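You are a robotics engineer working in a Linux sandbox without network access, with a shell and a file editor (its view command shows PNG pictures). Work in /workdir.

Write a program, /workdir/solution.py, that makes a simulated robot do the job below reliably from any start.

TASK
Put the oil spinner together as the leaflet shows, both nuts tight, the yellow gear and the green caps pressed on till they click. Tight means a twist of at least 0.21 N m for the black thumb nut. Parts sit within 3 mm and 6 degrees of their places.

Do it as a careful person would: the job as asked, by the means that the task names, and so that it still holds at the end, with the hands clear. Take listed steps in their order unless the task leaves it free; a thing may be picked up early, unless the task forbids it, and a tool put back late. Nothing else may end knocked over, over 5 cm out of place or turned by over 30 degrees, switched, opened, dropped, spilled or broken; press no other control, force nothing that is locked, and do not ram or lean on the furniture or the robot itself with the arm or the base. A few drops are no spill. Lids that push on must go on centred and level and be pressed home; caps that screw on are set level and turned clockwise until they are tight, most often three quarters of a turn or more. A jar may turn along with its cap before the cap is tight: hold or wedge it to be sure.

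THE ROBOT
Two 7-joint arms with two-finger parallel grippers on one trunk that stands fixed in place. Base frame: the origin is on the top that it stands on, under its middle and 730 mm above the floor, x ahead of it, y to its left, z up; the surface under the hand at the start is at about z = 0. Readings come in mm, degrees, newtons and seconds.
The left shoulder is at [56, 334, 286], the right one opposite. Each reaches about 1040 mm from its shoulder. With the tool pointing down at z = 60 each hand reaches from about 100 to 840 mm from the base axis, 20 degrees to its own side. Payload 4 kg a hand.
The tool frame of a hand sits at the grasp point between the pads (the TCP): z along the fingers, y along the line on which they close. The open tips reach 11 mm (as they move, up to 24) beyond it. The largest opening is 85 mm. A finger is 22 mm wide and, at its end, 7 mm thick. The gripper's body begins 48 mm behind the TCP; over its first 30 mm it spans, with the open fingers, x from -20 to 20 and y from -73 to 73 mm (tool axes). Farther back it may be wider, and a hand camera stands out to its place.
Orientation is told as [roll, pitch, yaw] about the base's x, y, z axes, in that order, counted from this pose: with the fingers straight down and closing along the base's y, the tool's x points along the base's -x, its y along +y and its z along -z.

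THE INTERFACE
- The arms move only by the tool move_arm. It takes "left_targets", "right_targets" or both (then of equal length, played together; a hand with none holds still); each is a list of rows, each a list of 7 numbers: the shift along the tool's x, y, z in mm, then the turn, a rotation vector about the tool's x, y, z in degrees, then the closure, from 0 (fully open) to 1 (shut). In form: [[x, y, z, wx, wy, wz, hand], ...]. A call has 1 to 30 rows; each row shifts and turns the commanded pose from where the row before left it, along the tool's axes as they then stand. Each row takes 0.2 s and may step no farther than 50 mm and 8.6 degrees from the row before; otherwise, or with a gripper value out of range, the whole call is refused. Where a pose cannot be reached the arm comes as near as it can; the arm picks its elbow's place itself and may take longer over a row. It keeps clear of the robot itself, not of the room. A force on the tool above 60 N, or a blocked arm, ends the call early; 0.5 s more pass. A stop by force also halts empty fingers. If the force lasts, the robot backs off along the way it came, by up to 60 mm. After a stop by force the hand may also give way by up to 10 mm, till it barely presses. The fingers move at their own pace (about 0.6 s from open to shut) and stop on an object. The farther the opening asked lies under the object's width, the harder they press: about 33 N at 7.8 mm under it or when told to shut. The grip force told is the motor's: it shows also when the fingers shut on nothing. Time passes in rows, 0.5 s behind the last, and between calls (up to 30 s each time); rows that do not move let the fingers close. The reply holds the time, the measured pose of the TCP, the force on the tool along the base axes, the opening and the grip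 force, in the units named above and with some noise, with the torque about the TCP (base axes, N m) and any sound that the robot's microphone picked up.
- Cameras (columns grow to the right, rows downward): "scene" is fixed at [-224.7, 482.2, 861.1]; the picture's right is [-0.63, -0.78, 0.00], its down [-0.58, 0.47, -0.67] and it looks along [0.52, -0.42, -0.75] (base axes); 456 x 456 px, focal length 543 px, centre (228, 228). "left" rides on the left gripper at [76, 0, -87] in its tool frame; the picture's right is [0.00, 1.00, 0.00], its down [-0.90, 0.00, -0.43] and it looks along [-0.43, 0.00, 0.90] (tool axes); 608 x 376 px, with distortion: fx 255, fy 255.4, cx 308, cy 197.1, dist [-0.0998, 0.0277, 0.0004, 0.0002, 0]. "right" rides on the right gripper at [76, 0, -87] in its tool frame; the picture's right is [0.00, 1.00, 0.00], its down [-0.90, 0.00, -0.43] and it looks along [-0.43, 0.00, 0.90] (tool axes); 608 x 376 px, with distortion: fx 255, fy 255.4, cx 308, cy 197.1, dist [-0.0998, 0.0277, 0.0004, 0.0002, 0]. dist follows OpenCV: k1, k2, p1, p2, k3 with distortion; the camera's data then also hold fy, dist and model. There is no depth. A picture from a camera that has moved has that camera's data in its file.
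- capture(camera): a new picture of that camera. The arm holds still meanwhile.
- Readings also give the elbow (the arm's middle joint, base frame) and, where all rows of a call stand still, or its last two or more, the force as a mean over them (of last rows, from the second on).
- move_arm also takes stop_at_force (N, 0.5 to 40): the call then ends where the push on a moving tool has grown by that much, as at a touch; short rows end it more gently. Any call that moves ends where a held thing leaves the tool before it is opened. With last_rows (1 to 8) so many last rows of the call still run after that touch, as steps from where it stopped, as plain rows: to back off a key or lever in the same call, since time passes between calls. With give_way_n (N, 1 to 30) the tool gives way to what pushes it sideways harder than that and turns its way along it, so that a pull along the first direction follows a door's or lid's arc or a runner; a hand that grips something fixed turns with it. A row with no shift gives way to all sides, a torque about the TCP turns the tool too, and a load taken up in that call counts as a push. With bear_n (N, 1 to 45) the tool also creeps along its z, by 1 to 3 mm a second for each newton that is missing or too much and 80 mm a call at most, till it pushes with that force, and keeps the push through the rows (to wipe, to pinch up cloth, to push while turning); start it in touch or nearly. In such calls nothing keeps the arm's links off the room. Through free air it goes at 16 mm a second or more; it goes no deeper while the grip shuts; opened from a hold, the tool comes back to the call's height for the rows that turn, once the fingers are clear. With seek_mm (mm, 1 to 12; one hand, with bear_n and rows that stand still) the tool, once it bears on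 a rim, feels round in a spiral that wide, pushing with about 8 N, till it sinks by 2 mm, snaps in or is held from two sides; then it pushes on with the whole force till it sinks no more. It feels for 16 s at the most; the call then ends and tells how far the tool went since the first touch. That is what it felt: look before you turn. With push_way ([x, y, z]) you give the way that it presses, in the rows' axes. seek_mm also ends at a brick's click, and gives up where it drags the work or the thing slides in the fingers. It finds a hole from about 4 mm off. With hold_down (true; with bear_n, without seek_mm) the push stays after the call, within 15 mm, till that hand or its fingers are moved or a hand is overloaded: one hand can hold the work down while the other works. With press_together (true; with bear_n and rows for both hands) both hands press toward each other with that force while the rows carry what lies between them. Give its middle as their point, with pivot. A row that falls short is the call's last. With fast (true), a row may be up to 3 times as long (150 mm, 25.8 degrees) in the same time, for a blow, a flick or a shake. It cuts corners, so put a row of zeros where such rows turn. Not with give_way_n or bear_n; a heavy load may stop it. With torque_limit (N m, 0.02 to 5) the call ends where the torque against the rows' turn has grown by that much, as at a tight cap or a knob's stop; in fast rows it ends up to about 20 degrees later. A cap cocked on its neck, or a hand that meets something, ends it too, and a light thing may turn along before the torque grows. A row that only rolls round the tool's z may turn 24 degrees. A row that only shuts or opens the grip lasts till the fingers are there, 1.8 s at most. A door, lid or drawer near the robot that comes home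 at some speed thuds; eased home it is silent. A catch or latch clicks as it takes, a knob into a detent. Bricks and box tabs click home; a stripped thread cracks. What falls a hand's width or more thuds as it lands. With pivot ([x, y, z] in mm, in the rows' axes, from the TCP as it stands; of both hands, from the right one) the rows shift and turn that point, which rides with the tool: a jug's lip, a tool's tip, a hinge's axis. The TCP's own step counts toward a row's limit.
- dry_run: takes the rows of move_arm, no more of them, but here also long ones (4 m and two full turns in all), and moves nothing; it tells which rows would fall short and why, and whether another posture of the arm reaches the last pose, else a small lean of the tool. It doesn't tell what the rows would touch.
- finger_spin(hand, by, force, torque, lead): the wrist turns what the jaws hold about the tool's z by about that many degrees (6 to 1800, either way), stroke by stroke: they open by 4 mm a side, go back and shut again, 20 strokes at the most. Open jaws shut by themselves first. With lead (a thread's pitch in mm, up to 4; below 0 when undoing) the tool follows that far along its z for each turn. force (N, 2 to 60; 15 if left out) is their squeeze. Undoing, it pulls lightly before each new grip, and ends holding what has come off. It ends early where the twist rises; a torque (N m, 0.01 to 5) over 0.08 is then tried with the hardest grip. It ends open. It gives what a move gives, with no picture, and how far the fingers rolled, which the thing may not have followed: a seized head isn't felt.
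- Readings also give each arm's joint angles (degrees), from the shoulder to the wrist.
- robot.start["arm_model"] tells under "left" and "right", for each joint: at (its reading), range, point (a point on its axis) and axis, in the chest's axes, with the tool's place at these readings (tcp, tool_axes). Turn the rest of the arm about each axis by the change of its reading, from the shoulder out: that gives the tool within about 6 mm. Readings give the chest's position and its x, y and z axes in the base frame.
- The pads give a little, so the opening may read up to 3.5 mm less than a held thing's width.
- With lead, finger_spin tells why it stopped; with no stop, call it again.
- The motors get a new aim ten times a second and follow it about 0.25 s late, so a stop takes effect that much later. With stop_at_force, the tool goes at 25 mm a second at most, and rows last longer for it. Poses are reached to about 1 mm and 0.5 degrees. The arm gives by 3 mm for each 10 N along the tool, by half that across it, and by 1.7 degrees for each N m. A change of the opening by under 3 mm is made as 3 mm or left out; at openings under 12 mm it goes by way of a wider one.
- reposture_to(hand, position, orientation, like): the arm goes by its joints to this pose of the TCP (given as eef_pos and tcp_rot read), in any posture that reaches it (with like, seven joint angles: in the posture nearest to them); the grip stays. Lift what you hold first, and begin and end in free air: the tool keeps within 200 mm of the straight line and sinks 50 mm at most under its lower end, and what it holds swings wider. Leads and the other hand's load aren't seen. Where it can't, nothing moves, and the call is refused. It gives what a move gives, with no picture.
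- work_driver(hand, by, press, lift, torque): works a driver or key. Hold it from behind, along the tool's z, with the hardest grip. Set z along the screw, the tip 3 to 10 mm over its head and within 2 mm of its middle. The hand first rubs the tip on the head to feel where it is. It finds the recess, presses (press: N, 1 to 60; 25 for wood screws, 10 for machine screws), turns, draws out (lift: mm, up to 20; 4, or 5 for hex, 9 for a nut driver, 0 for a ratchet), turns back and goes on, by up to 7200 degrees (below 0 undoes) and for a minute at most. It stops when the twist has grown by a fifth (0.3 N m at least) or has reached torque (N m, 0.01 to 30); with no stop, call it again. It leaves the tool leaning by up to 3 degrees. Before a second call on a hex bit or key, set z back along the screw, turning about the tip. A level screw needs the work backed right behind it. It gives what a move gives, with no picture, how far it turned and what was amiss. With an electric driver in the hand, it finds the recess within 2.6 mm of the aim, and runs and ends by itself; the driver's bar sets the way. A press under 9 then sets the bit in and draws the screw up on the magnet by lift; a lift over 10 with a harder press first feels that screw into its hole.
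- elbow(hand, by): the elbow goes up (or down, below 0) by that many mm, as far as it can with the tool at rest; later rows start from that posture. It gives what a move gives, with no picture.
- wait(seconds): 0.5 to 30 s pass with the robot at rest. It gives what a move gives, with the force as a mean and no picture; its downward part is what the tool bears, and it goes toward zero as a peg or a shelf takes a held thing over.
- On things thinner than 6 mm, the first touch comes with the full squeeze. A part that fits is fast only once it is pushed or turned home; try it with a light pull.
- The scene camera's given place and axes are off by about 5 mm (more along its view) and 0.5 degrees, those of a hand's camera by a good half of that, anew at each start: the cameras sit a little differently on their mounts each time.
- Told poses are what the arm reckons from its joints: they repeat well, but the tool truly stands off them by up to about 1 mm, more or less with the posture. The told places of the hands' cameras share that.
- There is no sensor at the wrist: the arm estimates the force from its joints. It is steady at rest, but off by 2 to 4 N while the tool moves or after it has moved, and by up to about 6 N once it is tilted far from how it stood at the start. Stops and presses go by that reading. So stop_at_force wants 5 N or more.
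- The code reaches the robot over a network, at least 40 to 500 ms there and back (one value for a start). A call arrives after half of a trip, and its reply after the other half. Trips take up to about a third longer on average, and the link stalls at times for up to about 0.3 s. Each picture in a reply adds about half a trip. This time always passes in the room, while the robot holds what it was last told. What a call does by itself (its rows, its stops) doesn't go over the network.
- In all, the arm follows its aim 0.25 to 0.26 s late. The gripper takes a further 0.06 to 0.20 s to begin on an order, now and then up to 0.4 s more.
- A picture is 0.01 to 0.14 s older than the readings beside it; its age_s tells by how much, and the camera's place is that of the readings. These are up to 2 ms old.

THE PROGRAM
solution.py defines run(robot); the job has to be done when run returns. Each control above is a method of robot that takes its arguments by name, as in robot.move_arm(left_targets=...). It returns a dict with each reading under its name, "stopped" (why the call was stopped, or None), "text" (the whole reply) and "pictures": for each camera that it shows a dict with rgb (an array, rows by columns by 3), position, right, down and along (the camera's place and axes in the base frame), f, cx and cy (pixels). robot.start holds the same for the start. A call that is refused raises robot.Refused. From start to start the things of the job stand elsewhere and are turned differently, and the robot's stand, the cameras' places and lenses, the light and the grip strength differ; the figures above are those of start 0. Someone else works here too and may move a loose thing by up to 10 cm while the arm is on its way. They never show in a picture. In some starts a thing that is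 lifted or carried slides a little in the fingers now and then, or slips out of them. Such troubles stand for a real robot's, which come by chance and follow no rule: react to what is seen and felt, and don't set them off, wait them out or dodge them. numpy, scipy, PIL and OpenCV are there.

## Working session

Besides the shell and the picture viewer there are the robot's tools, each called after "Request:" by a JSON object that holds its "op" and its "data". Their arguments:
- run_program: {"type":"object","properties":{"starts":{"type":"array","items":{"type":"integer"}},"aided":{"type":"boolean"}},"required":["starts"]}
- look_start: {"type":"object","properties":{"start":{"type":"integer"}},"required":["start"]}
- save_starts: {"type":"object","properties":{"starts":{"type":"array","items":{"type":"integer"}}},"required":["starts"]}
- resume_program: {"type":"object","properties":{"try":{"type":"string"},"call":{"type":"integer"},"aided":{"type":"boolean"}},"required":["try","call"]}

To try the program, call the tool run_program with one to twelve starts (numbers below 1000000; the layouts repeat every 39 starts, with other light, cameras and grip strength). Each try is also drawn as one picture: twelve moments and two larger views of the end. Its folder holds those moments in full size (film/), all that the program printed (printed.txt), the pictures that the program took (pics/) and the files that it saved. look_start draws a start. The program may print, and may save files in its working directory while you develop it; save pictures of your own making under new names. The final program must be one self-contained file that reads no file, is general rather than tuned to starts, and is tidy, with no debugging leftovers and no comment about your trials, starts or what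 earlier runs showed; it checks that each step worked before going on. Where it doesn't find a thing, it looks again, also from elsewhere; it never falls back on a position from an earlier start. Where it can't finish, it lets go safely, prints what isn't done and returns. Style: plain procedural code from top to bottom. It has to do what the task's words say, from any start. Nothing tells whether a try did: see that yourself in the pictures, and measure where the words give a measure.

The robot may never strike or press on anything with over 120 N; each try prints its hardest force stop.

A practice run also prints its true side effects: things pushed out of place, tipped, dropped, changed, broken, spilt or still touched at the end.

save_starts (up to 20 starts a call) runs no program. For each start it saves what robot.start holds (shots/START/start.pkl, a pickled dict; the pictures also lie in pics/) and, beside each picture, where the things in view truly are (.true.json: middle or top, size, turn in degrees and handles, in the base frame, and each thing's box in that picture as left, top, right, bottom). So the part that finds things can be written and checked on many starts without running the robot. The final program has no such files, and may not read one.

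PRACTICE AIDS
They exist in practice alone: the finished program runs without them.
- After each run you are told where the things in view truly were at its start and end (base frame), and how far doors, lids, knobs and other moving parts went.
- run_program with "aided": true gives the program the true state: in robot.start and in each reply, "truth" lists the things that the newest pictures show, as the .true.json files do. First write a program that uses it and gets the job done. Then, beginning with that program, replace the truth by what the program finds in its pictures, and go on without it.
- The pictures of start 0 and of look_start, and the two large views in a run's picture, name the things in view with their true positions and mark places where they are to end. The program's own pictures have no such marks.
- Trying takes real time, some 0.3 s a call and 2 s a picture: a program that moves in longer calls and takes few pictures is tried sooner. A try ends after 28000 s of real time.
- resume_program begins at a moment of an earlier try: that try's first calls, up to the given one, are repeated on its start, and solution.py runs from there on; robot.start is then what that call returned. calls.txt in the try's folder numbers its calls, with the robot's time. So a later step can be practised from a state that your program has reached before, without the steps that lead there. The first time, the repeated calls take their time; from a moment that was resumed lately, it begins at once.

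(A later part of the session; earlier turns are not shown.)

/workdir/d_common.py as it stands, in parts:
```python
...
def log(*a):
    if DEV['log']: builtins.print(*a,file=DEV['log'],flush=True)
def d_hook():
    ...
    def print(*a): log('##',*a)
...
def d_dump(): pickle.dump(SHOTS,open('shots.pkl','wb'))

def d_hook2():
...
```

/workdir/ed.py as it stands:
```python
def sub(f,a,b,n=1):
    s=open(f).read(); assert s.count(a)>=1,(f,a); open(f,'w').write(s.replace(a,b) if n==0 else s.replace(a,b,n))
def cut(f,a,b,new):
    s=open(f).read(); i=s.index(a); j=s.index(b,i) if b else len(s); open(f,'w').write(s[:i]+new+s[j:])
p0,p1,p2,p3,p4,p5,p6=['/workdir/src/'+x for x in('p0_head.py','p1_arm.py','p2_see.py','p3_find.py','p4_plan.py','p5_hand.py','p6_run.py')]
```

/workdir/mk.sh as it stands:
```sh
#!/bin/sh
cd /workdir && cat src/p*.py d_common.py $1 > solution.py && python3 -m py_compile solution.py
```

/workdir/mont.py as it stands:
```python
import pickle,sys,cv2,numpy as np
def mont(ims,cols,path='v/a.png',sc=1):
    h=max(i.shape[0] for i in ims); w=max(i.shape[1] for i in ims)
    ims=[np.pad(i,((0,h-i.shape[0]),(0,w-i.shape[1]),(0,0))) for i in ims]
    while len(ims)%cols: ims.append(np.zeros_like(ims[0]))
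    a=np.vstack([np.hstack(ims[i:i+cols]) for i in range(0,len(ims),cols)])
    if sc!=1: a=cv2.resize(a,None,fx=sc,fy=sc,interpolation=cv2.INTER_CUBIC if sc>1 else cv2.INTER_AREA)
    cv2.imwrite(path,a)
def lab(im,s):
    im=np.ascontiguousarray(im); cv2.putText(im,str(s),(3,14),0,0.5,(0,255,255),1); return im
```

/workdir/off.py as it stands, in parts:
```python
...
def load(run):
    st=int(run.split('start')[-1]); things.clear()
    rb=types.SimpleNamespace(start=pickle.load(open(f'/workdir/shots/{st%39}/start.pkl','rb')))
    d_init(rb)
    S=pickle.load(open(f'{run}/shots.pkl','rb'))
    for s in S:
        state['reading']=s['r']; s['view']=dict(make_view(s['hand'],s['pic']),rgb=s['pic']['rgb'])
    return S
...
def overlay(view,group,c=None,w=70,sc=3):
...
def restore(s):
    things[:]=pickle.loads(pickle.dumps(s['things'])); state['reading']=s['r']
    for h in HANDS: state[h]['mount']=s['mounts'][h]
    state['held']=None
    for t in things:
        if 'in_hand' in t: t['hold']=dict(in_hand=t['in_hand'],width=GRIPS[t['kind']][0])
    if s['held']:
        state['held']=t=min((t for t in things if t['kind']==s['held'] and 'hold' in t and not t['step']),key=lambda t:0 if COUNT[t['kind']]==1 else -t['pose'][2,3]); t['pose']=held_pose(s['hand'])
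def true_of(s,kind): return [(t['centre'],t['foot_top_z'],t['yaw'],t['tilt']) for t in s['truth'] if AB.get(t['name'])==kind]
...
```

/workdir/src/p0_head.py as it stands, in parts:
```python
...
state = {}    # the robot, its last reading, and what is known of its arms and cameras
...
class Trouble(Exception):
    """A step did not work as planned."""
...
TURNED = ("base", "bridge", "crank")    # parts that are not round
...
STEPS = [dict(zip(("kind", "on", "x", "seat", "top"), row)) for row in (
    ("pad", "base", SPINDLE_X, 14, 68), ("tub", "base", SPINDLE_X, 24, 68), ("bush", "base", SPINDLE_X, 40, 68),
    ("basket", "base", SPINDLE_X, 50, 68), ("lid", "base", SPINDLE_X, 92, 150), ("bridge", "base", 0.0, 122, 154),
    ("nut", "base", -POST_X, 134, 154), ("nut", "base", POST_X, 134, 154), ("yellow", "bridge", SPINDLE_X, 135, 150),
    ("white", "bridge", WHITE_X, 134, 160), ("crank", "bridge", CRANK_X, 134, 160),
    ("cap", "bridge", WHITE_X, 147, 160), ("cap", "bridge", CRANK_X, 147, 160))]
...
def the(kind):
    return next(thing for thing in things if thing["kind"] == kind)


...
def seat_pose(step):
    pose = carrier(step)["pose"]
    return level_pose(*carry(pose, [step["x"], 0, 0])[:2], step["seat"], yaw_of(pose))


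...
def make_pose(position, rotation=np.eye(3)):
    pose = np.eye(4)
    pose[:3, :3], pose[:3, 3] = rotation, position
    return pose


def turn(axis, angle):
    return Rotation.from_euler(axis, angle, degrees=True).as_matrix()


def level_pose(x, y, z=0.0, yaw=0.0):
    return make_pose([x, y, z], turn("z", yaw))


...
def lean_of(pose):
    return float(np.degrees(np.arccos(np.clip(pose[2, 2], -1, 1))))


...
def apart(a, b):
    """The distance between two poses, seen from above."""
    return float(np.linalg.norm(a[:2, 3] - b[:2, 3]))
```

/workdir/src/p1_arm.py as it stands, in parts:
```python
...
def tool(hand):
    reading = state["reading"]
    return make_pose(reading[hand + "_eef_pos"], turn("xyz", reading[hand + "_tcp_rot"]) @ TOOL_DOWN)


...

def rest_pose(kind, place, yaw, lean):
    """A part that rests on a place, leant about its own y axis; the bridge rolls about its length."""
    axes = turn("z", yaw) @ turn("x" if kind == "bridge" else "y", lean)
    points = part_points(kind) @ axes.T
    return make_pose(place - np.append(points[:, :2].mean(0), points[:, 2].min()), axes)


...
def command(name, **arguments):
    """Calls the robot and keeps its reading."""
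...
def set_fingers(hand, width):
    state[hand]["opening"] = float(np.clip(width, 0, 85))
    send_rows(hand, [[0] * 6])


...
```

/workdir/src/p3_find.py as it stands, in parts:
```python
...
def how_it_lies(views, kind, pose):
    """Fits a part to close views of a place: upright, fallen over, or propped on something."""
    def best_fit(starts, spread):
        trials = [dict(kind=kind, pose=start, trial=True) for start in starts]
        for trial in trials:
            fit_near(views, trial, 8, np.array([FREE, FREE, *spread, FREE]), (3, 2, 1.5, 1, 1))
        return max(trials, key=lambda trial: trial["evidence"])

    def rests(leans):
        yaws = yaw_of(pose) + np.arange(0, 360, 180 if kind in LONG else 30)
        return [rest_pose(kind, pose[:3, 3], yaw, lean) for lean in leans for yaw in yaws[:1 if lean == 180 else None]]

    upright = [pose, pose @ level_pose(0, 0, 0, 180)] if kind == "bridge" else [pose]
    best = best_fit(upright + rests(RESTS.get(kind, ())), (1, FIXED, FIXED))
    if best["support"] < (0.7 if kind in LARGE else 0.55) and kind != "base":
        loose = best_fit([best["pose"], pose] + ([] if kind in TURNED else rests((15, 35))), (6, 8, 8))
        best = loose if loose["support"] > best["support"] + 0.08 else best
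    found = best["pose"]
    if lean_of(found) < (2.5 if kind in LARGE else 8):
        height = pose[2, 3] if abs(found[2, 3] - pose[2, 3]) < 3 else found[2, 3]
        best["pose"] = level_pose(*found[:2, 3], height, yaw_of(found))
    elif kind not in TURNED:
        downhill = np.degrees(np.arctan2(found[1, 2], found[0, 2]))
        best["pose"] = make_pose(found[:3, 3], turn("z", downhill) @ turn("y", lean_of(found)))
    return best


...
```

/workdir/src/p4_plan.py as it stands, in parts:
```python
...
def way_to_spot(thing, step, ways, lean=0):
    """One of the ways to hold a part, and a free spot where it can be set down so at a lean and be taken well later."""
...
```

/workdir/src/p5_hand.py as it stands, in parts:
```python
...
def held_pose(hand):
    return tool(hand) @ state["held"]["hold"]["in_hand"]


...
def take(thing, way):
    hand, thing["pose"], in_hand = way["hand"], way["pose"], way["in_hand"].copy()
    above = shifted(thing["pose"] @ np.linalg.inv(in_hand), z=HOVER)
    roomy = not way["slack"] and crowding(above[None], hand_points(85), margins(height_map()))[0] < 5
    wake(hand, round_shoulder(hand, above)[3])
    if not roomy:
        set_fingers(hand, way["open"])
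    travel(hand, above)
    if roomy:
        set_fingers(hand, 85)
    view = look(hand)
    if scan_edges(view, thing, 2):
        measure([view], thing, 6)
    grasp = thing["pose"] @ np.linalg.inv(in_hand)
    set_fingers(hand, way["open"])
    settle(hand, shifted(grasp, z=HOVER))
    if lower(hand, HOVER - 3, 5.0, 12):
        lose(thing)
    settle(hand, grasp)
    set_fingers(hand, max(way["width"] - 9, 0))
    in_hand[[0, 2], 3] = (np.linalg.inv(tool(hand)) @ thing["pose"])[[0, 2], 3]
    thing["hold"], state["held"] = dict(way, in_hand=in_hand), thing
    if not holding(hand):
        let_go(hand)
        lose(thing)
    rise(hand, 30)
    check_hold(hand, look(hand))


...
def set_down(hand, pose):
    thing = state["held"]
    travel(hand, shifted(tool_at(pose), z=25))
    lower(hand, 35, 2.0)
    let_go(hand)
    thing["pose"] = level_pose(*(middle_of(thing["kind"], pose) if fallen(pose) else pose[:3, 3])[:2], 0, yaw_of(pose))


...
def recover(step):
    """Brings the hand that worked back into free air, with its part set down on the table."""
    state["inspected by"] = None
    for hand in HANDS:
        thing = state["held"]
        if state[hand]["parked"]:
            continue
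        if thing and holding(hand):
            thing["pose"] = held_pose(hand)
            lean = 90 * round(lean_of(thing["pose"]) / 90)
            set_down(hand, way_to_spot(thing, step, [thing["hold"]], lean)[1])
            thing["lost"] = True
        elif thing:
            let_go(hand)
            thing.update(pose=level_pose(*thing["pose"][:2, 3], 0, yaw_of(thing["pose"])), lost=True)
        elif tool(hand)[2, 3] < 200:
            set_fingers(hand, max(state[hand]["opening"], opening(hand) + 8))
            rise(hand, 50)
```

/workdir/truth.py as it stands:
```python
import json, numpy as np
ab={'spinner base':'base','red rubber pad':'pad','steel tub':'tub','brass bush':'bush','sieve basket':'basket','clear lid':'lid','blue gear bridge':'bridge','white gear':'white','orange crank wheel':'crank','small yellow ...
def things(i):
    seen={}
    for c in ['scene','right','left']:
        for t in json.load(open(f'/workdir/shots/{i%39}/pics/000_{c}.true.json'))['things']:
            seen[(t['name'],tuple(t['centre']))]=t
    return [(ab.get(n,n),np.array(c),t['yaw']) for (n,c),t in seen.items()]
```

```bash
cd /workdir && cat > x6.py <<'E'
_run=run
def run(robot):
    global bring_over, follow, do_step
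    d_hook(); d_hook2()
    rng=np.random.default_rng(int(abs(robot.start['left_eef_pos'][0])*10)+SEED)
    _bo,_fo,_ds=bring_over,follow,do_step
    def cut_follow(hand,poses,step=40.0):
        global follow
        follow=_fo
        P=[tool(hand)]+poses; fine=[]
        for a,b in zip(P,P[1:]):
            n=int(np.linalg.norm(a[:3,3]-b[:3,3])/10)+1
            fine+=[make_pose(a[:3,3]+(b[:3,3]-a[:3,3])*(i+1)/n,b[:3,:3]) for i in range(n)]
        _fo(hand,fine[:max(1,int(len(fine)*rng.uniform(0.25,1.0)))],step)
        k=state['held']['kind']; old=state[hand]['opening']; p=held_pose(hand); s=next(s for s in STEPS if s['kind']==k and not any(t['step'] is s for t in things))
        set_fingers(hand,state['held']['hold']['width']+5); r=command('wait',seconds=3); set_fingers(hand,old)
        raise Trouble('FORCED DROP %s at %s, %.0f from its seat'%(k,p[:3,3].round(),apart(p,seat_pose(s))))
    def bring_over(hand,step):
        global follow
        if DROPS.get(step['kind'],0)>0:
            DROPS[step['kind']]-=1; follow=cut_follow
        try: _bo(hand,step)
        finally: follow=_fo
    def do_step(step):
        if not any(DROPS.values()) and step['kind']!=DEV.get('kind'): raise KeyboardInterrupt
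        DEV['kind']=step['kind']; _ds(step)
    try: _run(robot)
    except KeyboardInterrupt: log('## ALL DROPS DONE')
    except Exception as e:
        import traceback; log('CRASH',traceback.format_exc()[-900:])
    finally: d_dump()
E
(echo "SEED=0; DROPS=dict(tub=1,basket=1,lid=1,bridge=1)"; cat x6.py) > x8.py; ./mk.sh x8.py
cat > rep2.sh <<'E'
#!/bin/sh
R=${1:-$(ls /workdir/runs | tail -1 | cut -c1-3)}
for d in /workdir/runs/$R*; do echo "===== $d"; sed -E 's/np.float(32|64)//g' $d/log.txt | grep -E '^(##|CRASH|PUT)|HOME.*False' | uniq | cut -c1-150 | head -${2:-28}; done
E
chmod +x rep2.sh
```

```text
(no output)
```

Request:
{"op": "run_program", "data": {"starts": [203,204,205,206,207,208], "aided": true}}

```text
start 203: the program ran to its end; ended at 1031 s after 645 calls; force stops 0; side effects: none; picture: runs/038_start203/film.png
truly, at the start (base frame, mm): spinner base middle [263.0, 102.0, 77.0], turned 65.0 degrees; red rubber pad middle [68.0, -136.0, 5.0], turned 23.0 degrees; steel tub middle [279.0, 419.0, 37.0], turned -171.0 degrees; brass bush middle [483.0, -31.0, 5.0], turned 150.0 degrees; sieve basket middle [476.0, 429.0, 50.0], turned -133.0 degrees; clear lid middle [529.0, -206.0, 13.0], turned 2.0 degrees; blue gear bridge middle [405.0, 111.0, 19.0], turned -90.0 degrees; white gear middle [457.0, 125.0, 6.0], turned -21.0 degrees; orange crank wheel middle [340.0, -188.0, 23.0], turned 50.0 degrees; small yellow gear middle [256.0, -223.0, 12.0], turned 125.0 degrees; black thumb nut middle [342.0, 292.0, 8.0], turned 96.0 degrees; black thumb nut middle [456.0, 287.0, 8.0], turned 64.0 degrees; green axle cap middle [479.0, 177.0, 9.0], turned 143.0 degrees; green axle cap middle [455.0, -91.0, 9.0], turned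 -112.0 degrees; leaflet middle [634.0, 110.0, 133.0], turned -90.0 degrees; short brown divider middle [432.0, -380.0, 27.0], turned -90.0 degrees
truly, at the end (base frame, mm): spinner base middle [263.0, 102.0, 77.0], turned 65.0 degrees; steel tub middle [250.0, 75.0, 61.0], turned 98.0 degrees; sieve basket middle [250.0, 76.0, 100.0], turned -144.0 degrees; clear lid middle [250.0, 75.0, 105.0], turned 75.0 degrees; blue gear bridge middle [264.0, 102.0, 141.0], turned 65.0 degrees; white gear middle [457.0, 125.0, 6.0], turned -21.0 degrees; orange crank wheel middle [340.0, -188.0, 23.0], turned 50.0 degrees; small yellow gear middle [256.0, -223.0, 12.0], turned 125.0 degrees; black thumb nut middle [342.0, 292.0, 8.0], turned 96.0 degrees; black thumb nut middle [456.0, 290.0, 8.0], turned 67.0 degrees; green axle cap middle [479.0, 177.0, 9.0], turned 143.0 degrees; green axle cap middle [455.0, -91.0, 9.0], turned -112.0 degrees; leaflet middle [634.0, 110.0, 133.0], turned -90.0 degrees

start 204: the program ran to its end; ended at 1040 s after 592 calls; force stops 0; side effects: none; picture: runs/038_start204/film.png
truly, at the start (base frame, mm): spinner base middle [284.0, 586.0, 77.0], turned -84.0 degrees; red rubber pad middle [135.0, 644.0, 5.0], turned -26.0 degrees; steel tub middle [114.0, 895.0, 37.0], turned 10.0 degrees; brass bush middle [234.0, 332.0, 5.0], turned -180.0 degrees; sieve basket middle [339.0, 971.0, 50.0], turned 62.0 degrees; clear lid middle [408.0, 332.0, 13.0], turned -96.0 degrees; blue gear bridge middle [397.0, 590.0, 19.0], turned -94.0 degrees; white gear middle [498.0, 555.0, 6.0], turned -99.0 degrees; orange crank wheel middle [80.0, 442.0, 23.0], turned 178.0 degrees; small yellow gear middle [200.0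, 291.0, 12.0], turned -169.0 degrees; black thumb nut middle [468.0, 653.0, 8.0], turned 59.0 degrees; black thumb nut middle [284.0, 826.0, 8.0], turned -13.0 degrees; green axle cap middle [218.0, 773.0, 9.0], turned 108.0 degrees; green axle cap middle [478.0, 472.0, 9.0], turned -179.0 degrees; pink fried cracker middle [346.0, 120.0, 38.0], turned -90.0 degrees; yellow fried cracker middle [290.0, 120.0, 38.0], turned -90.0 degrees
truly, at the end (base frame, mm): spinner base middle [284.0, 586.0, 77.0], turned -84.0 degrees; steel tub middle [281.0, 615.0, 61.0], turned 0.0 degrees; sieve basket middle [281.0, 615.0, 100.0], turned 67.0 degrees; clear lid middle [282.0, 615.0, 105.0], turned 149.0 degrees; blue gear bridge middle [285.0, 587.0, 141.0], turned -84.0 degrees; white gear middle [498.0, 555.0, 6.0], turned -99.0 degrees; orange crank wheel middle [80.0, 442.0, 23.0], turned 178.0 degrees; small yellow gear middle [200.0, 291.0, 12.0], turned -169.0 degrees; black thumb nut middle [468.0, 653.0, 8.0], turned 59.0 degrees; black thumb nut middle [284.0, 826.0, 8.0], turned -13.0 degrees; green axle cap middle [218.0, 773.0, 9.0], turned 108.0 degrees; green axle cap middle [478.0, 472.0, 9.0], turned -179.0 degrees; leaflet middle [633.0, 610.0, 133.0], turned -90.0 degrees

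start 205: the program ran to its end; ended at 2106 s after 1051 calls; force stops 1, the hardest at 68 N; side effects: sp basket was dropped, not set down; sp tub was dropped, not set down; sp bridge was dropped, not set down; picture: runs/038_start205/film.png
truly, at the start (base frame, mm): spinner base middle [278.0, 140.0, 77.0], turned -92.0 degrees; red rubber pad middle [166.0, -63.0, 5.0], turned -71.0 degrees; steel tub middle [262.0, 404.0, 37.0], turned -83.0 degrees; brass bush middle [226.0, -194.0, 5.0], turned -108.0 degrees; sieve basket middle [532.0, 439.0, 50.0], turned -107.0 degrees; clear lid middle [479.0, -169.0, 13.0], turned 91.0 degrees; blue gear bridge middle [389.0, 168.0, 19.0], turned -88.0 degrees; white gear middle [475.0, 0.0, 6.0], turned 98.0 degrees; orange crank wheel middle [141.0, 99.0, 23.0], turned 138.0 degrees; small yellow gear middle [337.0, -41.0, 12.0], turned -111.0 degrees; black thumb nut middle [427.0, 441.0, 8.0], turned -91.0 degrees; black thumb nut middle [118.0, 191.0, 8.0], turned -140.0 degrees; green axle cap middle [482.0, 124.0, 9.0], turned -1.0 degrees; green axle cap middle [464.0, 291.0, 9.0], turned 31.0 degrees; leaflet middle [614.0, 138.0, 133.0], turned -91.0 degrees; short brown divider middle [432.0, -380.0, 27.0], turned -90.0 degrees
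truly, at the end (base frame, mm): spinner base middle [278.0, 140.0, 77.0], turned -92.0 degrees; steel tub middle [278.0, 169.0, 61.0], turned -171.0 degrees; sieve basket middle [279.0, 169.0, 100.0], turned -161.0 degrees; clear lid middle [278.0, 168.0, 105.0], turned -1.0 degrees; blue gear bridge middle [277.0, 141.0, 141.0], turned -92.0 degrees; white gear middle [475.0, 0.0, 6.0], turned 98.0 degrees; orange crank wheel middle [135.0, 102.0, 23.0], turned 140.0 degrees; small yellow gear middle [337.0, -41.0, 12.0], turned -111.0 degrees; black thumb nut middle [424.0, 442.0, 8.0], turned -89.0 degrees; black thumb nut middle [118.0, 191.0, 8.0], turned -140.0 degrees; green axle cap middle [482.0, 124.0, 9.0], turned -1.0 degrees; leaflet middle [616.0, 135.0, 133.0], turned -91.0 degrees

start 206: the program ran to its end; ended at 1519 s after 806 calls; force stops 0; side effects: sp bridge is still touched; picture: runs/038_start206/film.png
truly, at the start (base frame, mm): spinner base middle [295.0, 326.0, 77.0], turned -95.0 degrees; red rubber pad middle [150.0, 300.0, 5.0], turned 9.0 degrees; steel tub middle [136.0, 511.0, 37.0], turned -4.0 degrees; brass bush middle [302.0, 71.0, 5.0], turned -134.0 degrees; sieve basket middle [422.0, 670.0, 50.0], turned 136.0 degrees; clear lid middle [428.0, -7.0, 13.0], turned -89.0 degrees; blue gear bridge middle [410.0, 330.0, 19.0], turned -88.0 degrees; white gear middle [292.0, 1.0, 6.0], turned 10.0 degrees; orange crank wheel middle [133.0, -50.0, 23.0], turned 124.0 degrees; small yellow gear middle [85.0, 186.0, 12.0], turned -70.0 degrees; black thumb nut middle [480.0, 540.0, 8.0], turned -49.0 degrees; black thumb nut middle [484.0, 419.0, 8.0], turned -141.0 degrees; green axle cap middle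 [395.0, 100.0, 9.0], turned -150.0 degrees; green axle cap middle [388.0, 539.0, 9.0], turned -29.0 degrees; pink fried cracker middle [346.0, -180.0, 38.0], turned -90.0 degrees; yellow fried cracker middle [290.0, -180.0, 38.0], turned -90.0 degrees
truly, at the end (base frame, mm): spinner base middle [295.0, 326.0, 77.0], turned -95.0 degrees; steel tub middle [298.0, 355.0, 61.0], turned 126.0 degrees; sieve basket middle [298.0, 355.0, 100.0], turned 101.0 degrees; clear lid middle [298.0, 355.0, 105.0], turned -104.0 degrees; blue gear bridge middle [520.0, 322.0, 968.0], turned -94.0 degrees; white gear middle [292.0, 1.0, 6.0], turned 10.0 degrees; orange crank wheel middle [133.0, -50.0, 23.0], turned 124.0 degrees; small yellow gear middle [85.0, 186.0, 12.0], turned -70.0 degrees; black thumb nut middle [480.0, 540.0, 8.0], turned -49.0 degrees; black thumb nut middle [484.0, 419.0, 8.0], turned -141.0 degrees; green axle cap middle [395.0, 100.0, 9.0], turned -150.0 degrees; green axle cap middle [390.0, 539.0, 9.0], turned -28.0 degrees

start 207: the program ran to its end; ended at 924 s after 603 calls; force stops 0; side effects: none; picture: runs/038_start207/film.png
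truly, at the start (base frame, mm): spinner base middle [159.0, 666.0, 77.0], turned 134.0 degrees; red rubber pad middle [187.0, 411.0, 5.0], turned -65.0 degrees; steel tub middle [257.0, 998.0, 37.0], turned -9.0 degrees; brass bush middle [214.0, 333.0, 5.0], turned -74.0 degrees; sieve basket middle [416.0, 846.0, 50.0], turned -90.0 degrees; clear lid middle [482.0, 299.0, 13.0], turned 178.0 degrees; blue gear bridge middle [424.0, 599.0, 19.0], turned -78.0 degrees; white gear middle [230.0, 278.0, 6.0], turned 108.0 degrees; orange crank wheel middle [336.0, 311.0, 23.0], turned 1.0 degrees; small yellow gear middle [274.0, 386.0, 12.0], turned 106.0 degrees; black thumb nut middle [563.0, 879.0, 8.0], turned -90.0 degrees; black thumb nut middle [325.0, 481.0, 8.0], turned -59.0 degrees; green axle cap middle [448.0, 417.0, 9.0], turned 34.0 degrees; green axle cap middle [510.0, 821.0, 9.0], turned 23.0 degrees; leaflet middle [633.0, 610.0, 133.0], turned -90.0 degrees; pink fried cracker middle [346.0, 120.0, 38.0], turned -90.0 degrees
truly, at the end (base frame, mm): spinner base middle [159.0, 666.0, 77.0], turned 134.0 degrees; steel tub middle [179.0, 646.0, 61.0], turned 40.0 degrees; sieve basket middle [179.0, 645.0, 100.0], turned -76.0 degrees; clear lid middle [179.0, 645.0, 105.0], turned -22.0 degrees; blue gear bridge middle [159.0, 667.0, 141.0], turned 135.0 degrees; white gear middle [230.0, 278.0, 6.0], turned 108.0 degrees; orange crank wheel middle [336.0, 311.0, 23.0], turned 1.0 degrees; small yellow gear middle [274.0, 386.0, 12.0], turned 106.0 degrees; black thumb nut middle [563.0, 879.0, 8.0], turned -90.0 degrees; black thumb nut middle [325.0, 481.0, 8.0], turned -59.0 degrees; green axle cap middle [448.0, 417.0, 9.0], turned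 34.0 degrees; green axle cap middle [510.0, 821.0, 9.0], turned 23.0 degrees

start 208: the program ran to its end; ended at 1748 s after 870 calls; force stops 0; side effects: none; picture: runs/038_start208/film.png
truly, at the start (base frame, mm): spinner base middle [206.0, 98.0, 77.0], turned -92.0 degrees; red rubber pad middle [93.0, -37.0, 5.0], turned -105.0 degrees; steel tub middle [142.0, 477.0, 37.0], turned -96.0 degrees; sieve basket middle [435.0, 448.0, 50.0], turned 101.0 degrees; clear lid middle [382.0, -155.0, 13.0], turned -89.0 degrees; blue gear bridge middle [352.0, 166.0, 19.0], turned -90.0 degrees; white gear middle [322.0, -286.0, 6.0], turned -68.0 degrees; orange crank wheel middle [186.0, -169.0, 23.0], turned -85.0 degrees; small yellow gear middle [119.0, -174.0, 12.0], turned 125.0 degrees; black thumb nut middle [283.0, 353.0, 8.0], turned -56.0 degrees; black thumb nut middle [355.0, -30.0, 8.0], turned 14.0 degrees; green axle cap middle [234.0, -94.0, 9.0], turned -66.0 degrees; leaflet middle [582.0, 124.0, 133.0], turned -90.0 degrees
truly, at the end (base frame, mm): spinner base middle [206.0, 97.0, 77.0], turned -92.0 degrees; steel tub middle [207.0, 127.0, 61.0], turned 75.0 degrees; sieve basket middle [207.0, 126.0, 100.0], turned -12.0 degrees; clear lid middle [207.0, 127.0, 105.0], turned 5.0 degrees; blue gear bridge middle [206.0, 97.0, 141.0], turned -91.0 degrees; orange crank wheel middle [186.0, -169.0, 23.0], turned -85.0 degrees; small yellow gear middle [119.0, -174.0, 12.0], turned 125.0 degrees; black thumb nut middle [283.0, 353.0, 8.0], turned -56.0 degrees; black thumb nut middle [355.0, -30.0, 8.0], turned 12.0 degrees; green axle cap middle [300.0, -14.0, 9.0], turned 163.0 degrees; green axle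 cap middle [234.0, -94.0, 9.0], turned -66.0 degrees; leaflet middle [582.0, 124.0, 133.0], turned -90.0 degrees
```

```bash
cd /workdir && ./rep2.sh
```

```text
===== /workdir/runs/038_start203
## steel tub: FORCED DROP tub at [404. 181. 168.], 186 from its seat
## LIES tub 3 lean 0 sup 0.51 ev 38 col -1.00 [403.0, 192.0, 12.0] [([403.0, 193.0], 9.0, 112.0, 2)]
## brass bush: the left hand did not arrive (stopped in row 8 (left hand): the held thing left the tool; the commanded pose is now the measured one)
## LIES bush 3 lean 0 sup 0.67 ev 51 col 0.99 [442.0, -21.0, -0.0] [([441.0, -20.0], 0.0, -156.0, 0)]
## sieve basket: FORCED DROP basket at [465. 321.  32.], 325 from its seat
PUT [468.0, 396.0, 0.0] lean 0
## LIES basket 3 lean 0 sup 0.54 ev 66 col -1.00 [469.0, 395.0, 0.0] [([469.0, 395.0], 0.0, -133.0, 0)]
## lid: FORCED DROP lid at [343. -81. 101.], 183 from its seat
## LIES lid 3 lean 0 sup 0.74 ev 145 col -1.00 [343.0, -81.0, 0.0] [([343.0, -81.0], 0.0, 26.0, 0)]
## gear bridge: FORCED DROP bridge at [265. 102. 170.], 2 from its seat
   HOME bridge False 0.0 [((0.17), [0.3, -0.1, -0.5]), ((0.17), [0.2, 0.2, 4.5]), ((0.16), [0.3, -0.3, 10.3])] col 0.22 [([396.0, 98.0], 0.0, 71.0, 0)
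## LIES bridge 3 lean 0 sup 0.64 ev 176 col 0.93 [395.0, 99.0, -0.0] [([396.0, 98.0], 0.0, 71.0, 0)]
## ALL DROPS DONE
===== /workdir/runs/038_start204
PUT [444.0, 804.0, 0.0] lean 0
## steel tub: FORCED DROP tub at [280. 614.  85.], 2 from its seat
PUT [324.0, 228.0, 0.0] lean 0
## sieve basket: FORCED DROP basket at [367. 802. 122.], 205 from its seat
## LIES basket 3 lean 0 sup 0.51 ev 47 col -1.00 [365.0, 801.0, 0.0] [([361.0, 804.0], 0.0, 55.0, 7)]
## lid: FORCED DROP lid at [370. 504. 170.], 143 from its seat
## LIES lid 3 lean 8 sup 0.76 ev 133 col -1.00 [368.0, 503.0, 10.0] [([370.0, 503.0], -5.0, -69.0, 8)]
PUT [420.0, 324.0, 0.0] lean 0
## LIES lid 3 lean 0 sup 0.73 ev 144 col -1.00 [421.0, 325.0, 0.0] [([421.0, 324.0], 0.0, 116.0, 0)]
## gear bridge: FORCED DROP bridge at [406. 739. 114.], 195 from its seat
## LIES bridge 3 lean 0 sup 0.67 ev 163 col 0.96 [405.0, 740.0, -0.0] [([405.0, 740.0], 0.0, -95.0, 0)]
## ALL DROPS DONE
===== /workdir/runs/038_start205
PUT [396.0, 84.0, 0.0] lean 0
## steel tub: FORCED DROP tub at [283. 186. 170.], 18 from its seat
## sieve basket: the sieve basket is not where it was
## LIES basket 3 lean 0 sup 0.54 ev 67 col -1.00 [546.0, 490.0, 0.0] [([546.0, 492.0], 0.0, -102.0, 0)]
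## sieve basket: FORCED DROP basket at [518. 381. 148.], 321 from its seat
## LIES basket 3 lean 0 sup 0.56 ev 77 col -1.00 [489.0, 413.0, 0.0] [([489.0, 414.0], 0.0, -133.0, 0)]
## lid: FORCED DROP lid at [302. 144. 165.], 34 from its seat
   HOME lid False 0.0 [((0.38), [0.9, -0.2, -6.9]), ((0.29), [1.6, 2.1, 4.6]), ((0.23), [0.6, -0.2, 13.0])] col 0.28 [([319.0, 127.0], 42.0, 94.0, 41)
## LIES lid 3 lean 0 sup 0.27 ev -56 col -1.00 [305.0, 141.0, 53.0] [([332.0, 143.0], 74.0, 140.0, 32)]
## LIES lid 3 lean 0 sup 0.22 ev -108 col -1.00 [577.0, 291.0, -0.0] [([326.0, 140.0], 49.0, 129.0, 39)]
## LIES lid 3 lean 0 sup 0.23 ev -104 col -1.00 [565.0, -28.0, 0.0] [([326.0, 140.0], 49.0, 129.0, 39)]
## LIES lid 3 lean 0 sup 0.25 ev -93 col -1.00 [587.0, -574.0, 0.0] [([326.0, 140.0], 49.0, 129.0, 39)]
## lid: the lid cannot be found
   HOME lid False 0.0 [((0.41), [0.1, -0.5, -6.6]), ((0.27), [0.6, 2.2, 4.2]), ((0.25), [1.8, 0.7, 10.2])] col 0.16 [([326.0, 140.0], 49.0, 129.0, 39)
## LIES lid 3 lean 0 sup 0.24 ev -98 col -1.00 [583.0, 298.0, 0.0] [([326.0, 140.0], 49.0, 129.0, 39)]
## LIES lid 3 lean 0 sup 0.25 ev -89 col -1.00 [577.0, 288.0, -0.0] [([326.0, 140.0], 49.0, 129.0, 39)]
## LIES lid 3 lean 0 sup 0.28 ev -77 col -1.00 [613.0, -402.0, 0.0] [([326.0, 140.0], 49.0, 129.0, 39)]
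## LIES lid 3 lean 0 sup 0.26 ev -88 col -1.00 [569.0, -22.0, 0.0] [([326.0, 140.0], 49.0, 129.0, 39)]
## lid: the left hand did not arrive (stopped in row 1 (left hand): the force on the tool passed its limit at 68 N (the readings are from after the st
   HOME lid False 53.0 [((0.42), [-0.6, -0.1, -5.7]), ((0.28), [1.9, -0.2, 5.3]), ((0.25), [-0.2, 0.5, 10.5])] col 0.18 [([275.0, 110.0], 39.0, 135.0,
## LIES lid 3 lean 0 sup 0.34 ev -32 col -1.00 [276.0, 133.0, 53.0] [([160.0, 55.0], -11.0, 54.0, 20)]
## LIES lid 3 lean 0 sup 0.22 ev -105 col -1.00 [582.0, 288.0, 0.0] [([160.0, 55.0], -11.0, 54.0, 20)]
## LIES lid 2 lean 0 sup 0.19 ev -90 col -1.00 [629.0, -753.0, -0.0] [([160.0, 55.0], -11.0, 54.0, 20)]
## LIES lid 3 lean 0 sup 0.30 ev -69 col -1.00 [586.0, -23.0, 0.0] [([160.0, 55.0], -11.0, 54.0, 20)]
## lid: the lid cannot be found
   HOME lid False 53.0 [((0.53), [-1.0, 0.3, -6.4]), ((0.31), [1.9, 0.7, 4.6]), ((0.27), [-0.2, -0.1, 11.0])] col 0.31 [([160.0, 55.0], -11.0, 54.0, 2
## LIES lid 3 lean 19 sup 0.66 ev 99 col -1.00 [160.0, 59.0, 22.0] [([160.0, 55.0], -11.0, 54.0, 20)]
PUT [156.0, -132.0, 0.0] lean 0
===== /workdir/runs/038_start206
PUT [252.0, 636.0, 0.0] lean 0
PUT [180.0, 132.0, 0.0] lean 0
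## steel tub: FORCED DROP tub at [202. 413. 121.], 112 from its seat
## LIES tub 3 lean 5 sup 0.64 ev 136 col -1.00 [192.0, 404.0, 6.0] [([188.0, 404.0], 0.0, -93.0, 7)]
PUT [108.0, 612.0, 0.0] lean 0
## LIES tub 3 lean 0 sup 0.64 ev 102 col -1.00 [112.0, 615.0, 0.0] [([111.0, 614.0], 0.0, -82.0, 0)]
## sieve basket: FORCED DROP basket at [297. 356.  94.], 1 from its seat
## lid: FORCED DROP lid at [383. 270. 144.], 121 from its seat
## LIES lid 3 lean 6 sup 0.76 ev 141 col -1.00 [400.0, 259.0, 8.0] [([401.0, 259.0], -4.0, -61.0, 7)]
PUT [468.0, 12.0, 0.0] lean 0
## LIES lid 3 lean 0 sup 0.74 ev 149 col -1.00 [469.0, 12.0, 0.0] [([469.0, 12.0], 0.0, -114.0, 0)]
## gear bridge: FORCED DROP bridge at [366. 614.  33.], 296 from its seat
## LIES bridge 3 lean 0 sup 0.33 ev -68 col 0.96 [368.0, 614.0, 0.0] [([367.0, 614.0], 0.0, -66.0, 5)]
## LIES bridge 2 lean 115 sup 0.29 ev -63 col 0.39 [322.0, 747.0, 19.0] [([367.0, 614.0], 0.0, -66.0, 5)]
## LIES bridge 3 lean 90 sup 0.28 ev -86 col 0.00 [441.0, 455.0, 14.0] [([367.0, 614.0], 0.0, -66.0, 5)]
## LIES bridge 3 lean 115 sup 0.35 ev -50 col 0.93 [368.0, 614.0, 20.0] [([367.0, 614.0], 0.0, -66.0, 5)]
## LIES bridge 2 lean 0 sup 0.30 ev -65 col 0.17 [306.0, 750.0, -0.0] [([367.0, 614.0], 0.0, -66.0, 5)]
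## LIES bridge 3 lean 115 sup 0.28 ev -75 col 0.87 [412.0, 507.0, 20.0] [([367.0, 614.0], 0.0, -66.0, 5)]
## LIES bridge 3 lean 115 sup 0.33 ev -50 col 0.19 [333.0, 180.0, 33.0] [([367.0, 614.0], 0.0, -66.0, 5)]
## gear bridge: the gear bridge cannot be found
## LIES bridge 3 lean 0 sup 0.44 ev 6 col 0.85 [367.0, 613.0, 0.0] [([367.0, 614.0], 0.0, -66.0, 5)]
## gear bridge: the gear bridge does not go over its peg
## gear bridge: there is no free spot for the gear bridge
## there is no free spot for the gear bridge
## Not put on: gear bridge, thumb nut, thumb nut, yellow gear, white gear, crank wheel, green cap, green cap
===== /workdir/runs/038_start207
## red pad: the red pad is not where it was
## LIES pad 2 lean 0 sup 0.75 ev 68 col 1.00 [188.0, 411.0, 0.0] [([187.0, 411.0], 0.0, -65.0, 0)]
PUT [372.0, 420.0, 0.0] lean 0
## steel tub: FORCED DROP tub at [223. 799.  35.], 159 from its seat
## LIES tub 3 lean 0 sup 0.68 ev 122 col -1.00 [223.0, 798.0, 0.0] [([222.0, 798.0], 0.0, 8.0, 0)]
PUT [324.0, 228.0, 0.0] lean 0
## sieve basket: FORCED DROP basket at [178. 646.  86.], 2 from its seat
## lid: FORCED DROP lid at [318. 589. 169.], 149 from its seat
## LIES lid 3 lean 6 sup 0.78 ev 146 col -1.00 [325.0, 609.0, 8.0] [([326.0, 609.0], -4.0, -124.0, 7)]
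PUT [276.0, 876.0, 0.0] lean 0
## LIES lid 3 lean 0 sup 0.76 ev 160 col -1.00 [276.0, 875.0, 0.0] [([275.0, 875.0], 0.0, -22.0, 0)]
## gear bridge: FORCED DROP bridge at [285. 826. 114.], 204 from its seat
## LIES bridge 3 lean 0 sup 0.70 ev 192 col 0.97 [286.0, 827.0, -0.0] [([286.0, 827.0], 0.0, 167.0, 0)]
## ALL DROPS DONE
===== /workdir/runs/038_start208
## LIES cap 3 lean 90 sup 0.38 ev -8 col 0.01 [419.0, -311.0, 8.0] [([234.0, -94.0], 0.0, -66.0, 0)]
## LIES cap 3 lean 90 sup 0.35 ev -12 col 0.30 [500.0, -369.0, 7.0] [([234.0, -94.0], 0.0, -66.0, 0)]
## LIES cap 3 lean 0 sup 0.56 ev 14 col 1.00 [81.0, 56.0, -0.0] [([81.0, 58.0], 0.0, -153.0, 0)]
PUT [300.0, -12.0, 0.0] lean 0
PUT [252.0, -252.0, 0.0] lean 0
## steel tub: FORCED DROP tub at [206. 125.  85.], 1 from its seat
## sieve basket: FORCED DROP basket at [293. 160. 115.], 93 from its seat
PUT [396.0, 396.0, 0.0] lean 0
## LIES basket 3 lean 0 sup 0.59 ev 95 col -1.00 [399.0, 395.0, 0.0] [([399.0, 396.0], 0.0, 80.0, 0)]
## lid: FORCED DROP lid at [323. -46. 127.], 208 from its seat
## LIES lid 3 lean 7 sup 0.73 ev 139 col -1.00 [324.0, -48.0, 9.0] [([324.0, -49.0], -2.0, -88.0, 7)]
PUT [348.0, -156.0, 0.0] lean 0
## LIES lid 3 lean 0 sup 0.69 ev 129 col -1.00 [349.0, -156.0, 0.0] [([348.0, -157.0], 0.0, -52.0, 0)]
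## gear bridge: FORCED DROP bridge at [279. 207. 166.], 130 from its seat
## LIES bridge 3 lean 0 sup 0.67 ev 163 col 0.71 [315.0, 179.0, 0.0] [([315.0, 180.0], 0.0, -83.0, 0)]
PUT [372.0, 204.0, 0.0] lean 0
## LIES bridge 3 lean 0 sup 0.68 ev 181 col 0.94 [373.0, 203.0, 0.0] [([373.0, 204.0], 0.0, -89.0, 0)]
## gear bridge: the left hand did not arrive (stopped in row 5 (left hand): the held thing left the tool; the commanded pose is now the measured one)
## LIES bridge 3 lean 0 sup 0.65 ev 181 col 0.96 [390.0, 156.0, -0.0] [([390.0, 157.0], 0.0, -89.0, 0)]
## ALL DROPS DONE
```

```bash
cd /workdir && sed -E 's/np.float(32|64)//g' runs/038_start206/log.txt | sed -n '/STEP bridge/,$p' | grep -v LOCATE | cut -c1-200 | head -40; cat > t17.py <<'E'
from off import *
import time
ims=[]
S=load('runs/038_start206')
i=[k for k,s in enumerate(S) if s['held']=='bridge'][0]
G=S[i+4:i+7]; print([(s['tag'],s['n']) for s in S[i:i+8]])
restore(G[-1]); the('bridge')['lost']=True
b=how_it_lies([s['view'] for s in G],'bridge',level_pose(368,614,0,-66)); print(b)
ims.append(np.hstack([overlay(s['view'],[b],w=200,sc=1) for s in G]))
S=load('runs/038_start205')
i=[k for k,s in enumerate(S) if s['held']=='lid'][0]
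print([(s['tag'],s['n'],true_of(s,'lid')) for s in S[i:i+10]])
G=S[i+2:i+8]; restore(G[-1])
ims.append(np.hstack([overlay(s['view'],[the('base')],w=200,sc=1) for s in G[:3]]))
ims.append(np.hstack([overlay(s['view'],[the('base')],w=200,sc=1) for s in G[3:]]))
cv2.imwrite('v/a.png',np.vstack(ims))
E
python3 t17.py
```

```text
== STEP bridge
TAKE bridge left cost 0.6 tilt 0 w 32 open 46.0
550 t941 lower/take l [251.8, 635.9, 28.4] F [-0.5, -1.1, 0.3] op 46.4 0.1  
555 t946 set_fingers/take l [252.6, 636.2, 25.3] F [0.1, -1.1, 1.4] op 32.0 32.0  
     true-believed bridge [-0.3  0.2  0.8] tilt 0
     seen-believed [((0.71), [0.2, 0.6, 0.4]), ((0.7), [0.2, 0.6, 1.1]), ((0.68), [0.1, 0.6, 1.8])] used [0. 0. 0.] col -1.00
559 t951 set_fingers/cut_follow l [366.5, 612.5, 59.1] F [1.0, -0.9, 0.2] op 37.6 0.1 z=33.8 
560 t955 cut_follow/travel r [526.6, -330.0, 968.1] F [0.1, 0.9, -3.8] op 68.0 0.2 z=967.2 
561 t956 set_fingers/cut_follow l [366.4, 612.5, 58.9] F [1.0, -1.1, 0.2] op 23.6 0.1 z=33.6 
## gear bridge: FORCED DROP bridge at [366. 614.  33.], 296 from its seat
562 t957 set_fingers/let_go l [366.5, 612.5, 58.9] F [0.9, -1.1, 0.2] op 44.4 0.0 z=33.6 
## LIES bridge 3 lean 0 sup 0.33 ev -68 col 0.96 [368.0, 614.0, 0.0] [([367.0, 614.0], 0.0, -66.0, 5)]
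## LIES bridge 2 lean 115 sup 0.29 ev -63 col 0.39 [322.0, 747.0, 19.0] [([367.0, 614.0], 0.0, -66.0, 5)]
## LIES bridge 3 lean 90 sup 0.28 ev -86 col 0.00 [441.0, 455.0, 14.0] [([367.0, 614.0], 0.0, -66.0, 5)]
## LIES bridge 3 lean 115 sup 0.35 ev -50 col 0.93 [368.0, 614.0, 20.0] [([367.0, 614.0], 0.0, -66.0, 5)]
## LIES bridge 2 lean 0 sup 0.30 ev -65 col 0.17 [306.0, 750.0, -0.0] [([367.0, 614.0], 0.0, -66.0, 5)]
## LIES bridge 3 lean 115 sup 0.28 ev -75 col 0.87 [412.0, 507.0, 20.0] [([367.0, 614.0], 0.0, -66.0, 5)]
## LIES bridge 3 lean 115 sup 0.33 ev -50 col 0.19 [333.0, 180.0, 33.0] [([367.0, 614.0], 0.0, -66.0, 5)]
## gear bridge: the gear bridge cannot be found
## LIES bridge 3 lean 0 sup 0.44 ev 6 col 0.85 [367.0, 613.0, 0.0] [([367.0, 614.0], 0.0, -66.0, 5)]
== STEP bridge
   INSPECT left [([295.1, 326.6], -94.96, (0.59))]
TAKE bridge left cost 1.5 tilt 0 w 32 open 46.0
785 t1429 lower/take l [365.2, 620.5, 28.1] F [0.1, 0.2, 0.3] op 46.0 0.0  
790 t1434 set_fingers/take l [364.7, 621.3, 25.9] F [1.2, -0.7, 0.7] op 32.0 32.5  
     true-believed bridge [6.8 0.3 0.1] tilt 5
     seen-believed [((0.6), [-0.1, -0.0, -9.3]), ((0.28), [0.2, -0.1, 1.9]), ((0.25), [0.5, -0.0, 8.0])] used [-0.1 -0.  -9.3] col -1.00
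     true-believed bridge [ 8.7 -0.3 -1.2] tilt 2
     seen-believed [((0.62), [0.2, -0.0, -0.7]), ((0.62), [0.0, -0.0, -0.4]), ((0.6), [0.0, -0.1, 0.2])] used [0. 0. 0.] col -1.00
799 t1449 lower/slide_on l [295.0, 326.0, 168.9] F [-0.2, -0.7, -1.6] op 32.0 32.1 z=152.3 ['stopped in row 10 (left hand): FORCE']
800 t1450 lower/slide_on l [295.4, 325.9, 168.8] F [1.4, -1.0, -1.4] op 32.0 31.9 z=152.2 ['stopped in row 4 (left hand): FORCE']
801 t1467 slide_on/put_on l [297.9, 325.9, 167.5] F [0.0, -0.7, 5.8] op 31.6 31.9 z=150.9 ['the left tool went since the first touch: [2.0, 0.2, -1.3]']
802 t1468 lower/slide_on l [298.0, 325.8, 167.5] F [1.1, 0.0, -1.8] op 31.6 31.6 z=150.9 ['stopped in row 3 (left hand): FORCE']
803 t1486 slide_on/put_on l [298.6, 326.7, 166.3] F [1.3, -0.2, 6.3] op 31.6 31.8 z=149.7 ['the left tool went since the first touch: [0.6, 1.3, -1.2]']
804 t1487 lower/slide_on l [298.2, 326.7, 166.3] F [1.6, -0.7, -0.5] op 31.6 32.3 z=149.7 ['stopped in row 3 (left hand): FORCE']
## gear bridge: the gear bridge does not go over its peg
## gear bridge: there is no free spot for the gear bridge
## gear bridge: there is no free spot for the gear bridge
## gear bridge: there is no free spot for the gear bridge
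## gear bridge: there is no free spot for the gear bridge
[('take', 122), ('views_from', 132), ('views_from', 136), ('views_from', 139), ('take', 142), ('take', 155), ('views_from', 169), ('views_from', 173)]
{'kind': 'bridge', 'pose': array([[  0.38,  -0.  ,   0.92, 346.54],
       [ -0.92,  -0.  ,   0.38, 652.98],
       [  0.  ,  -1.  ,  -0.  ,  15.98],
       [  0.  ,   0.  ,   0.  ,   1.  ]]), 'trial': True, 'support': np.float64(0.29409325495040334), 'evidence': np.float64(-20.79373199258829)}
[('take', 405, [([478.0, -168.0, 43.0], [30.0, 56.0], 91.0, 0)]), ('views_from', 414, [([319.0, 127.0, 117.0], [42.0, 191.0], 94.0, 41)]), ('views_from', 419, [([319.0, 127.0, 117.0], [42.0, 191.0], 94.0, 41)]), ('views_from', 422, [([319.0, 127.0, 117.0], [42.0, 191.0], 94.0, 41)]), ('views_from', 426, [([319.0, 127.0, 117.0], [42.0, 191.0], 94.0, 41)]), ('views_from', 430, [([319.0, 127.0, 117.0], [42.0, 191.0], 94.0, 41)]), ('views_from', 433, [([319.0, 127.0, 117.0], [42.0, 191.0], 94.0, 41)]), ('views_from', 438, [([319.0, 127.0, 117.0], [42.0, 191.0], 94.0, 41)]), ('views_from', 442, [([319.0, 127.0, 117.0], [42.0, 191.0], 94.0, 41)]), ('views_from', 445, [([319.0, 127.0, 117.0], [42.0, 191.0], 94.0, 41)])]
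```

View /workdir/v/a.png

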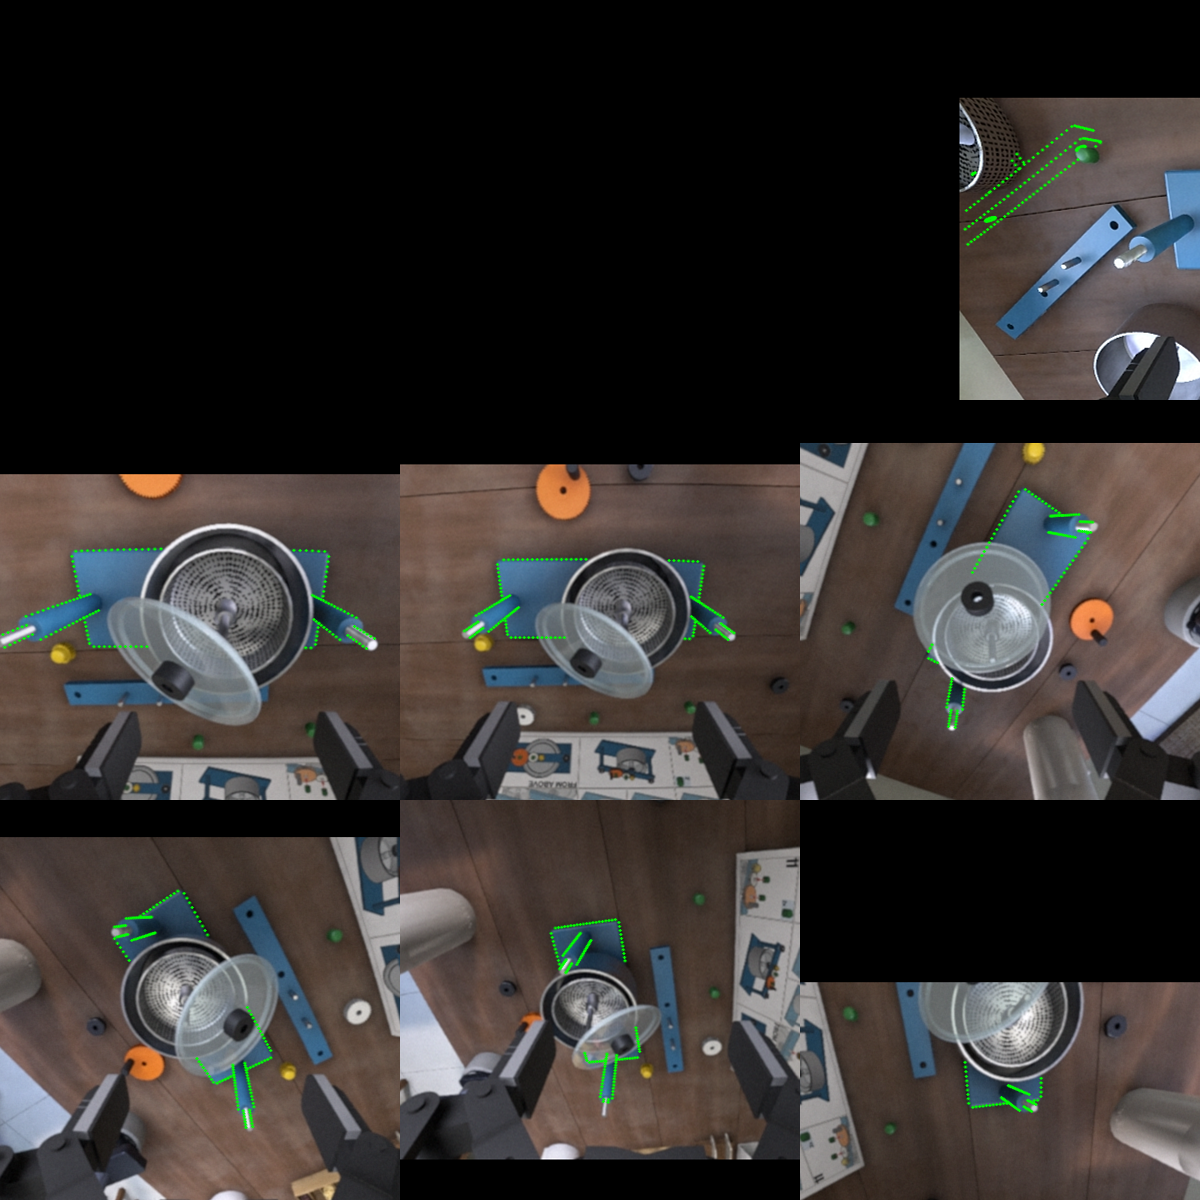

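```bash
cd /workdir && cat > e1.py <<'E'
from ed import *
sub(p1,'''def rest_pose(kind, place, yaw, lean):
    """A part that rests on a place, leant about its own y axis; the bridge rolls about its length."""
    axes = turn("z", yaw) @ turn("x" if kind == "bridge" else "y", lean)''','''def rest_pose(kind, place, yaw, lean):
    """A part that rests on a place, leant about its own y axis; the bridge falls over about its length."""
    axes = turn("z", yaw) @ turn("x" if kind == "bridge" and abs(lean) >= 40 else "y", lean)''')
sub(p3,'''        loose = best_fit([best["pose"], pose] + ([] if kind in TURNED else rests((15, 35))), (6, 8, 8))
''','''        leans = dict(bridge=(4, -4, 8, -8, 14, -14), crank=()).get(kind, (15, 35))
        loose = best_fit([best["pose"], pose] + rests(leans), (6, 8, 8))
''')
sub(p5,'''    thing["hold"], state["held"] = dict(way, in_hand=in_hand), thing
''','''    thing["way"], thing["hold"], state["held"] = way, dict(way, in_hand=in_hand), thing
''')
sub(p5,'''            lean = 90 * round(lean_of(thing["pose"]) / 90)
            set_down(hand, way_to_spot(thing, step, [thing["hold"]], lean)[1])
            thing["lost"] = True
''','''            try:
                spot = way_to_spot(thing, step, [thing["way"]], 90 * round(lean_of(thing["pose"]) / 90))[1]
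            except Trouble:
                spot = thing["way"]["pose"]
            set_down(hand, spot)
            thing["lost"] = True
''')
E
python3 e1.py; cat > t17.py <<'E'
from off import *
import time
ims=[]
S=load('runs/038_start206')
i=[k for k,s in enumerate(S) if s['held']=='bridge' and s['n']>550][0]
G=S[i+4:i+7]; print([(s['tag'],s['n']) for s in S[i:i+8]])
restore(G[-1]); the('bridge')['lost']=True
t=time.time(); b=how_it_lies([s['view'] for s in G],'bridge',level_pose(368,614,0,-66)); print(b,lean_of(b['pose']),time.time()-t)
E
python3 t17.py; (echo "SEED=0; DROPS=dict(pad=1,bush=1,nut=1,yellow=1,white=1,crank=1,cap=2)"; cat x6.py) > x8.py; ./mk.sh x8.py
```

```text
[('take', 557), ('views_from', 566), ('views_from', 574), ('views_from', 578), ('views_from', 581), ('views_from', 586), ('views_from', 593), ('views_from', 596)]
{'kind': 'bridge', 'pose': array([[  0.41,   0.91,   0.01, 366.91],
       [ -0.91,   0.41,   0.09, 612.49],
       [  0.08,  -0.04,   1.  ,  11.93],
       [  0.  ,   0.  ,   0.  ,   1.  ]]), 'trial': True, 'support': np.float64(0.6813057805823869), 'evidence': np.float64(171.64184813777027)} 5.200788998142243 41.75597929954529
```

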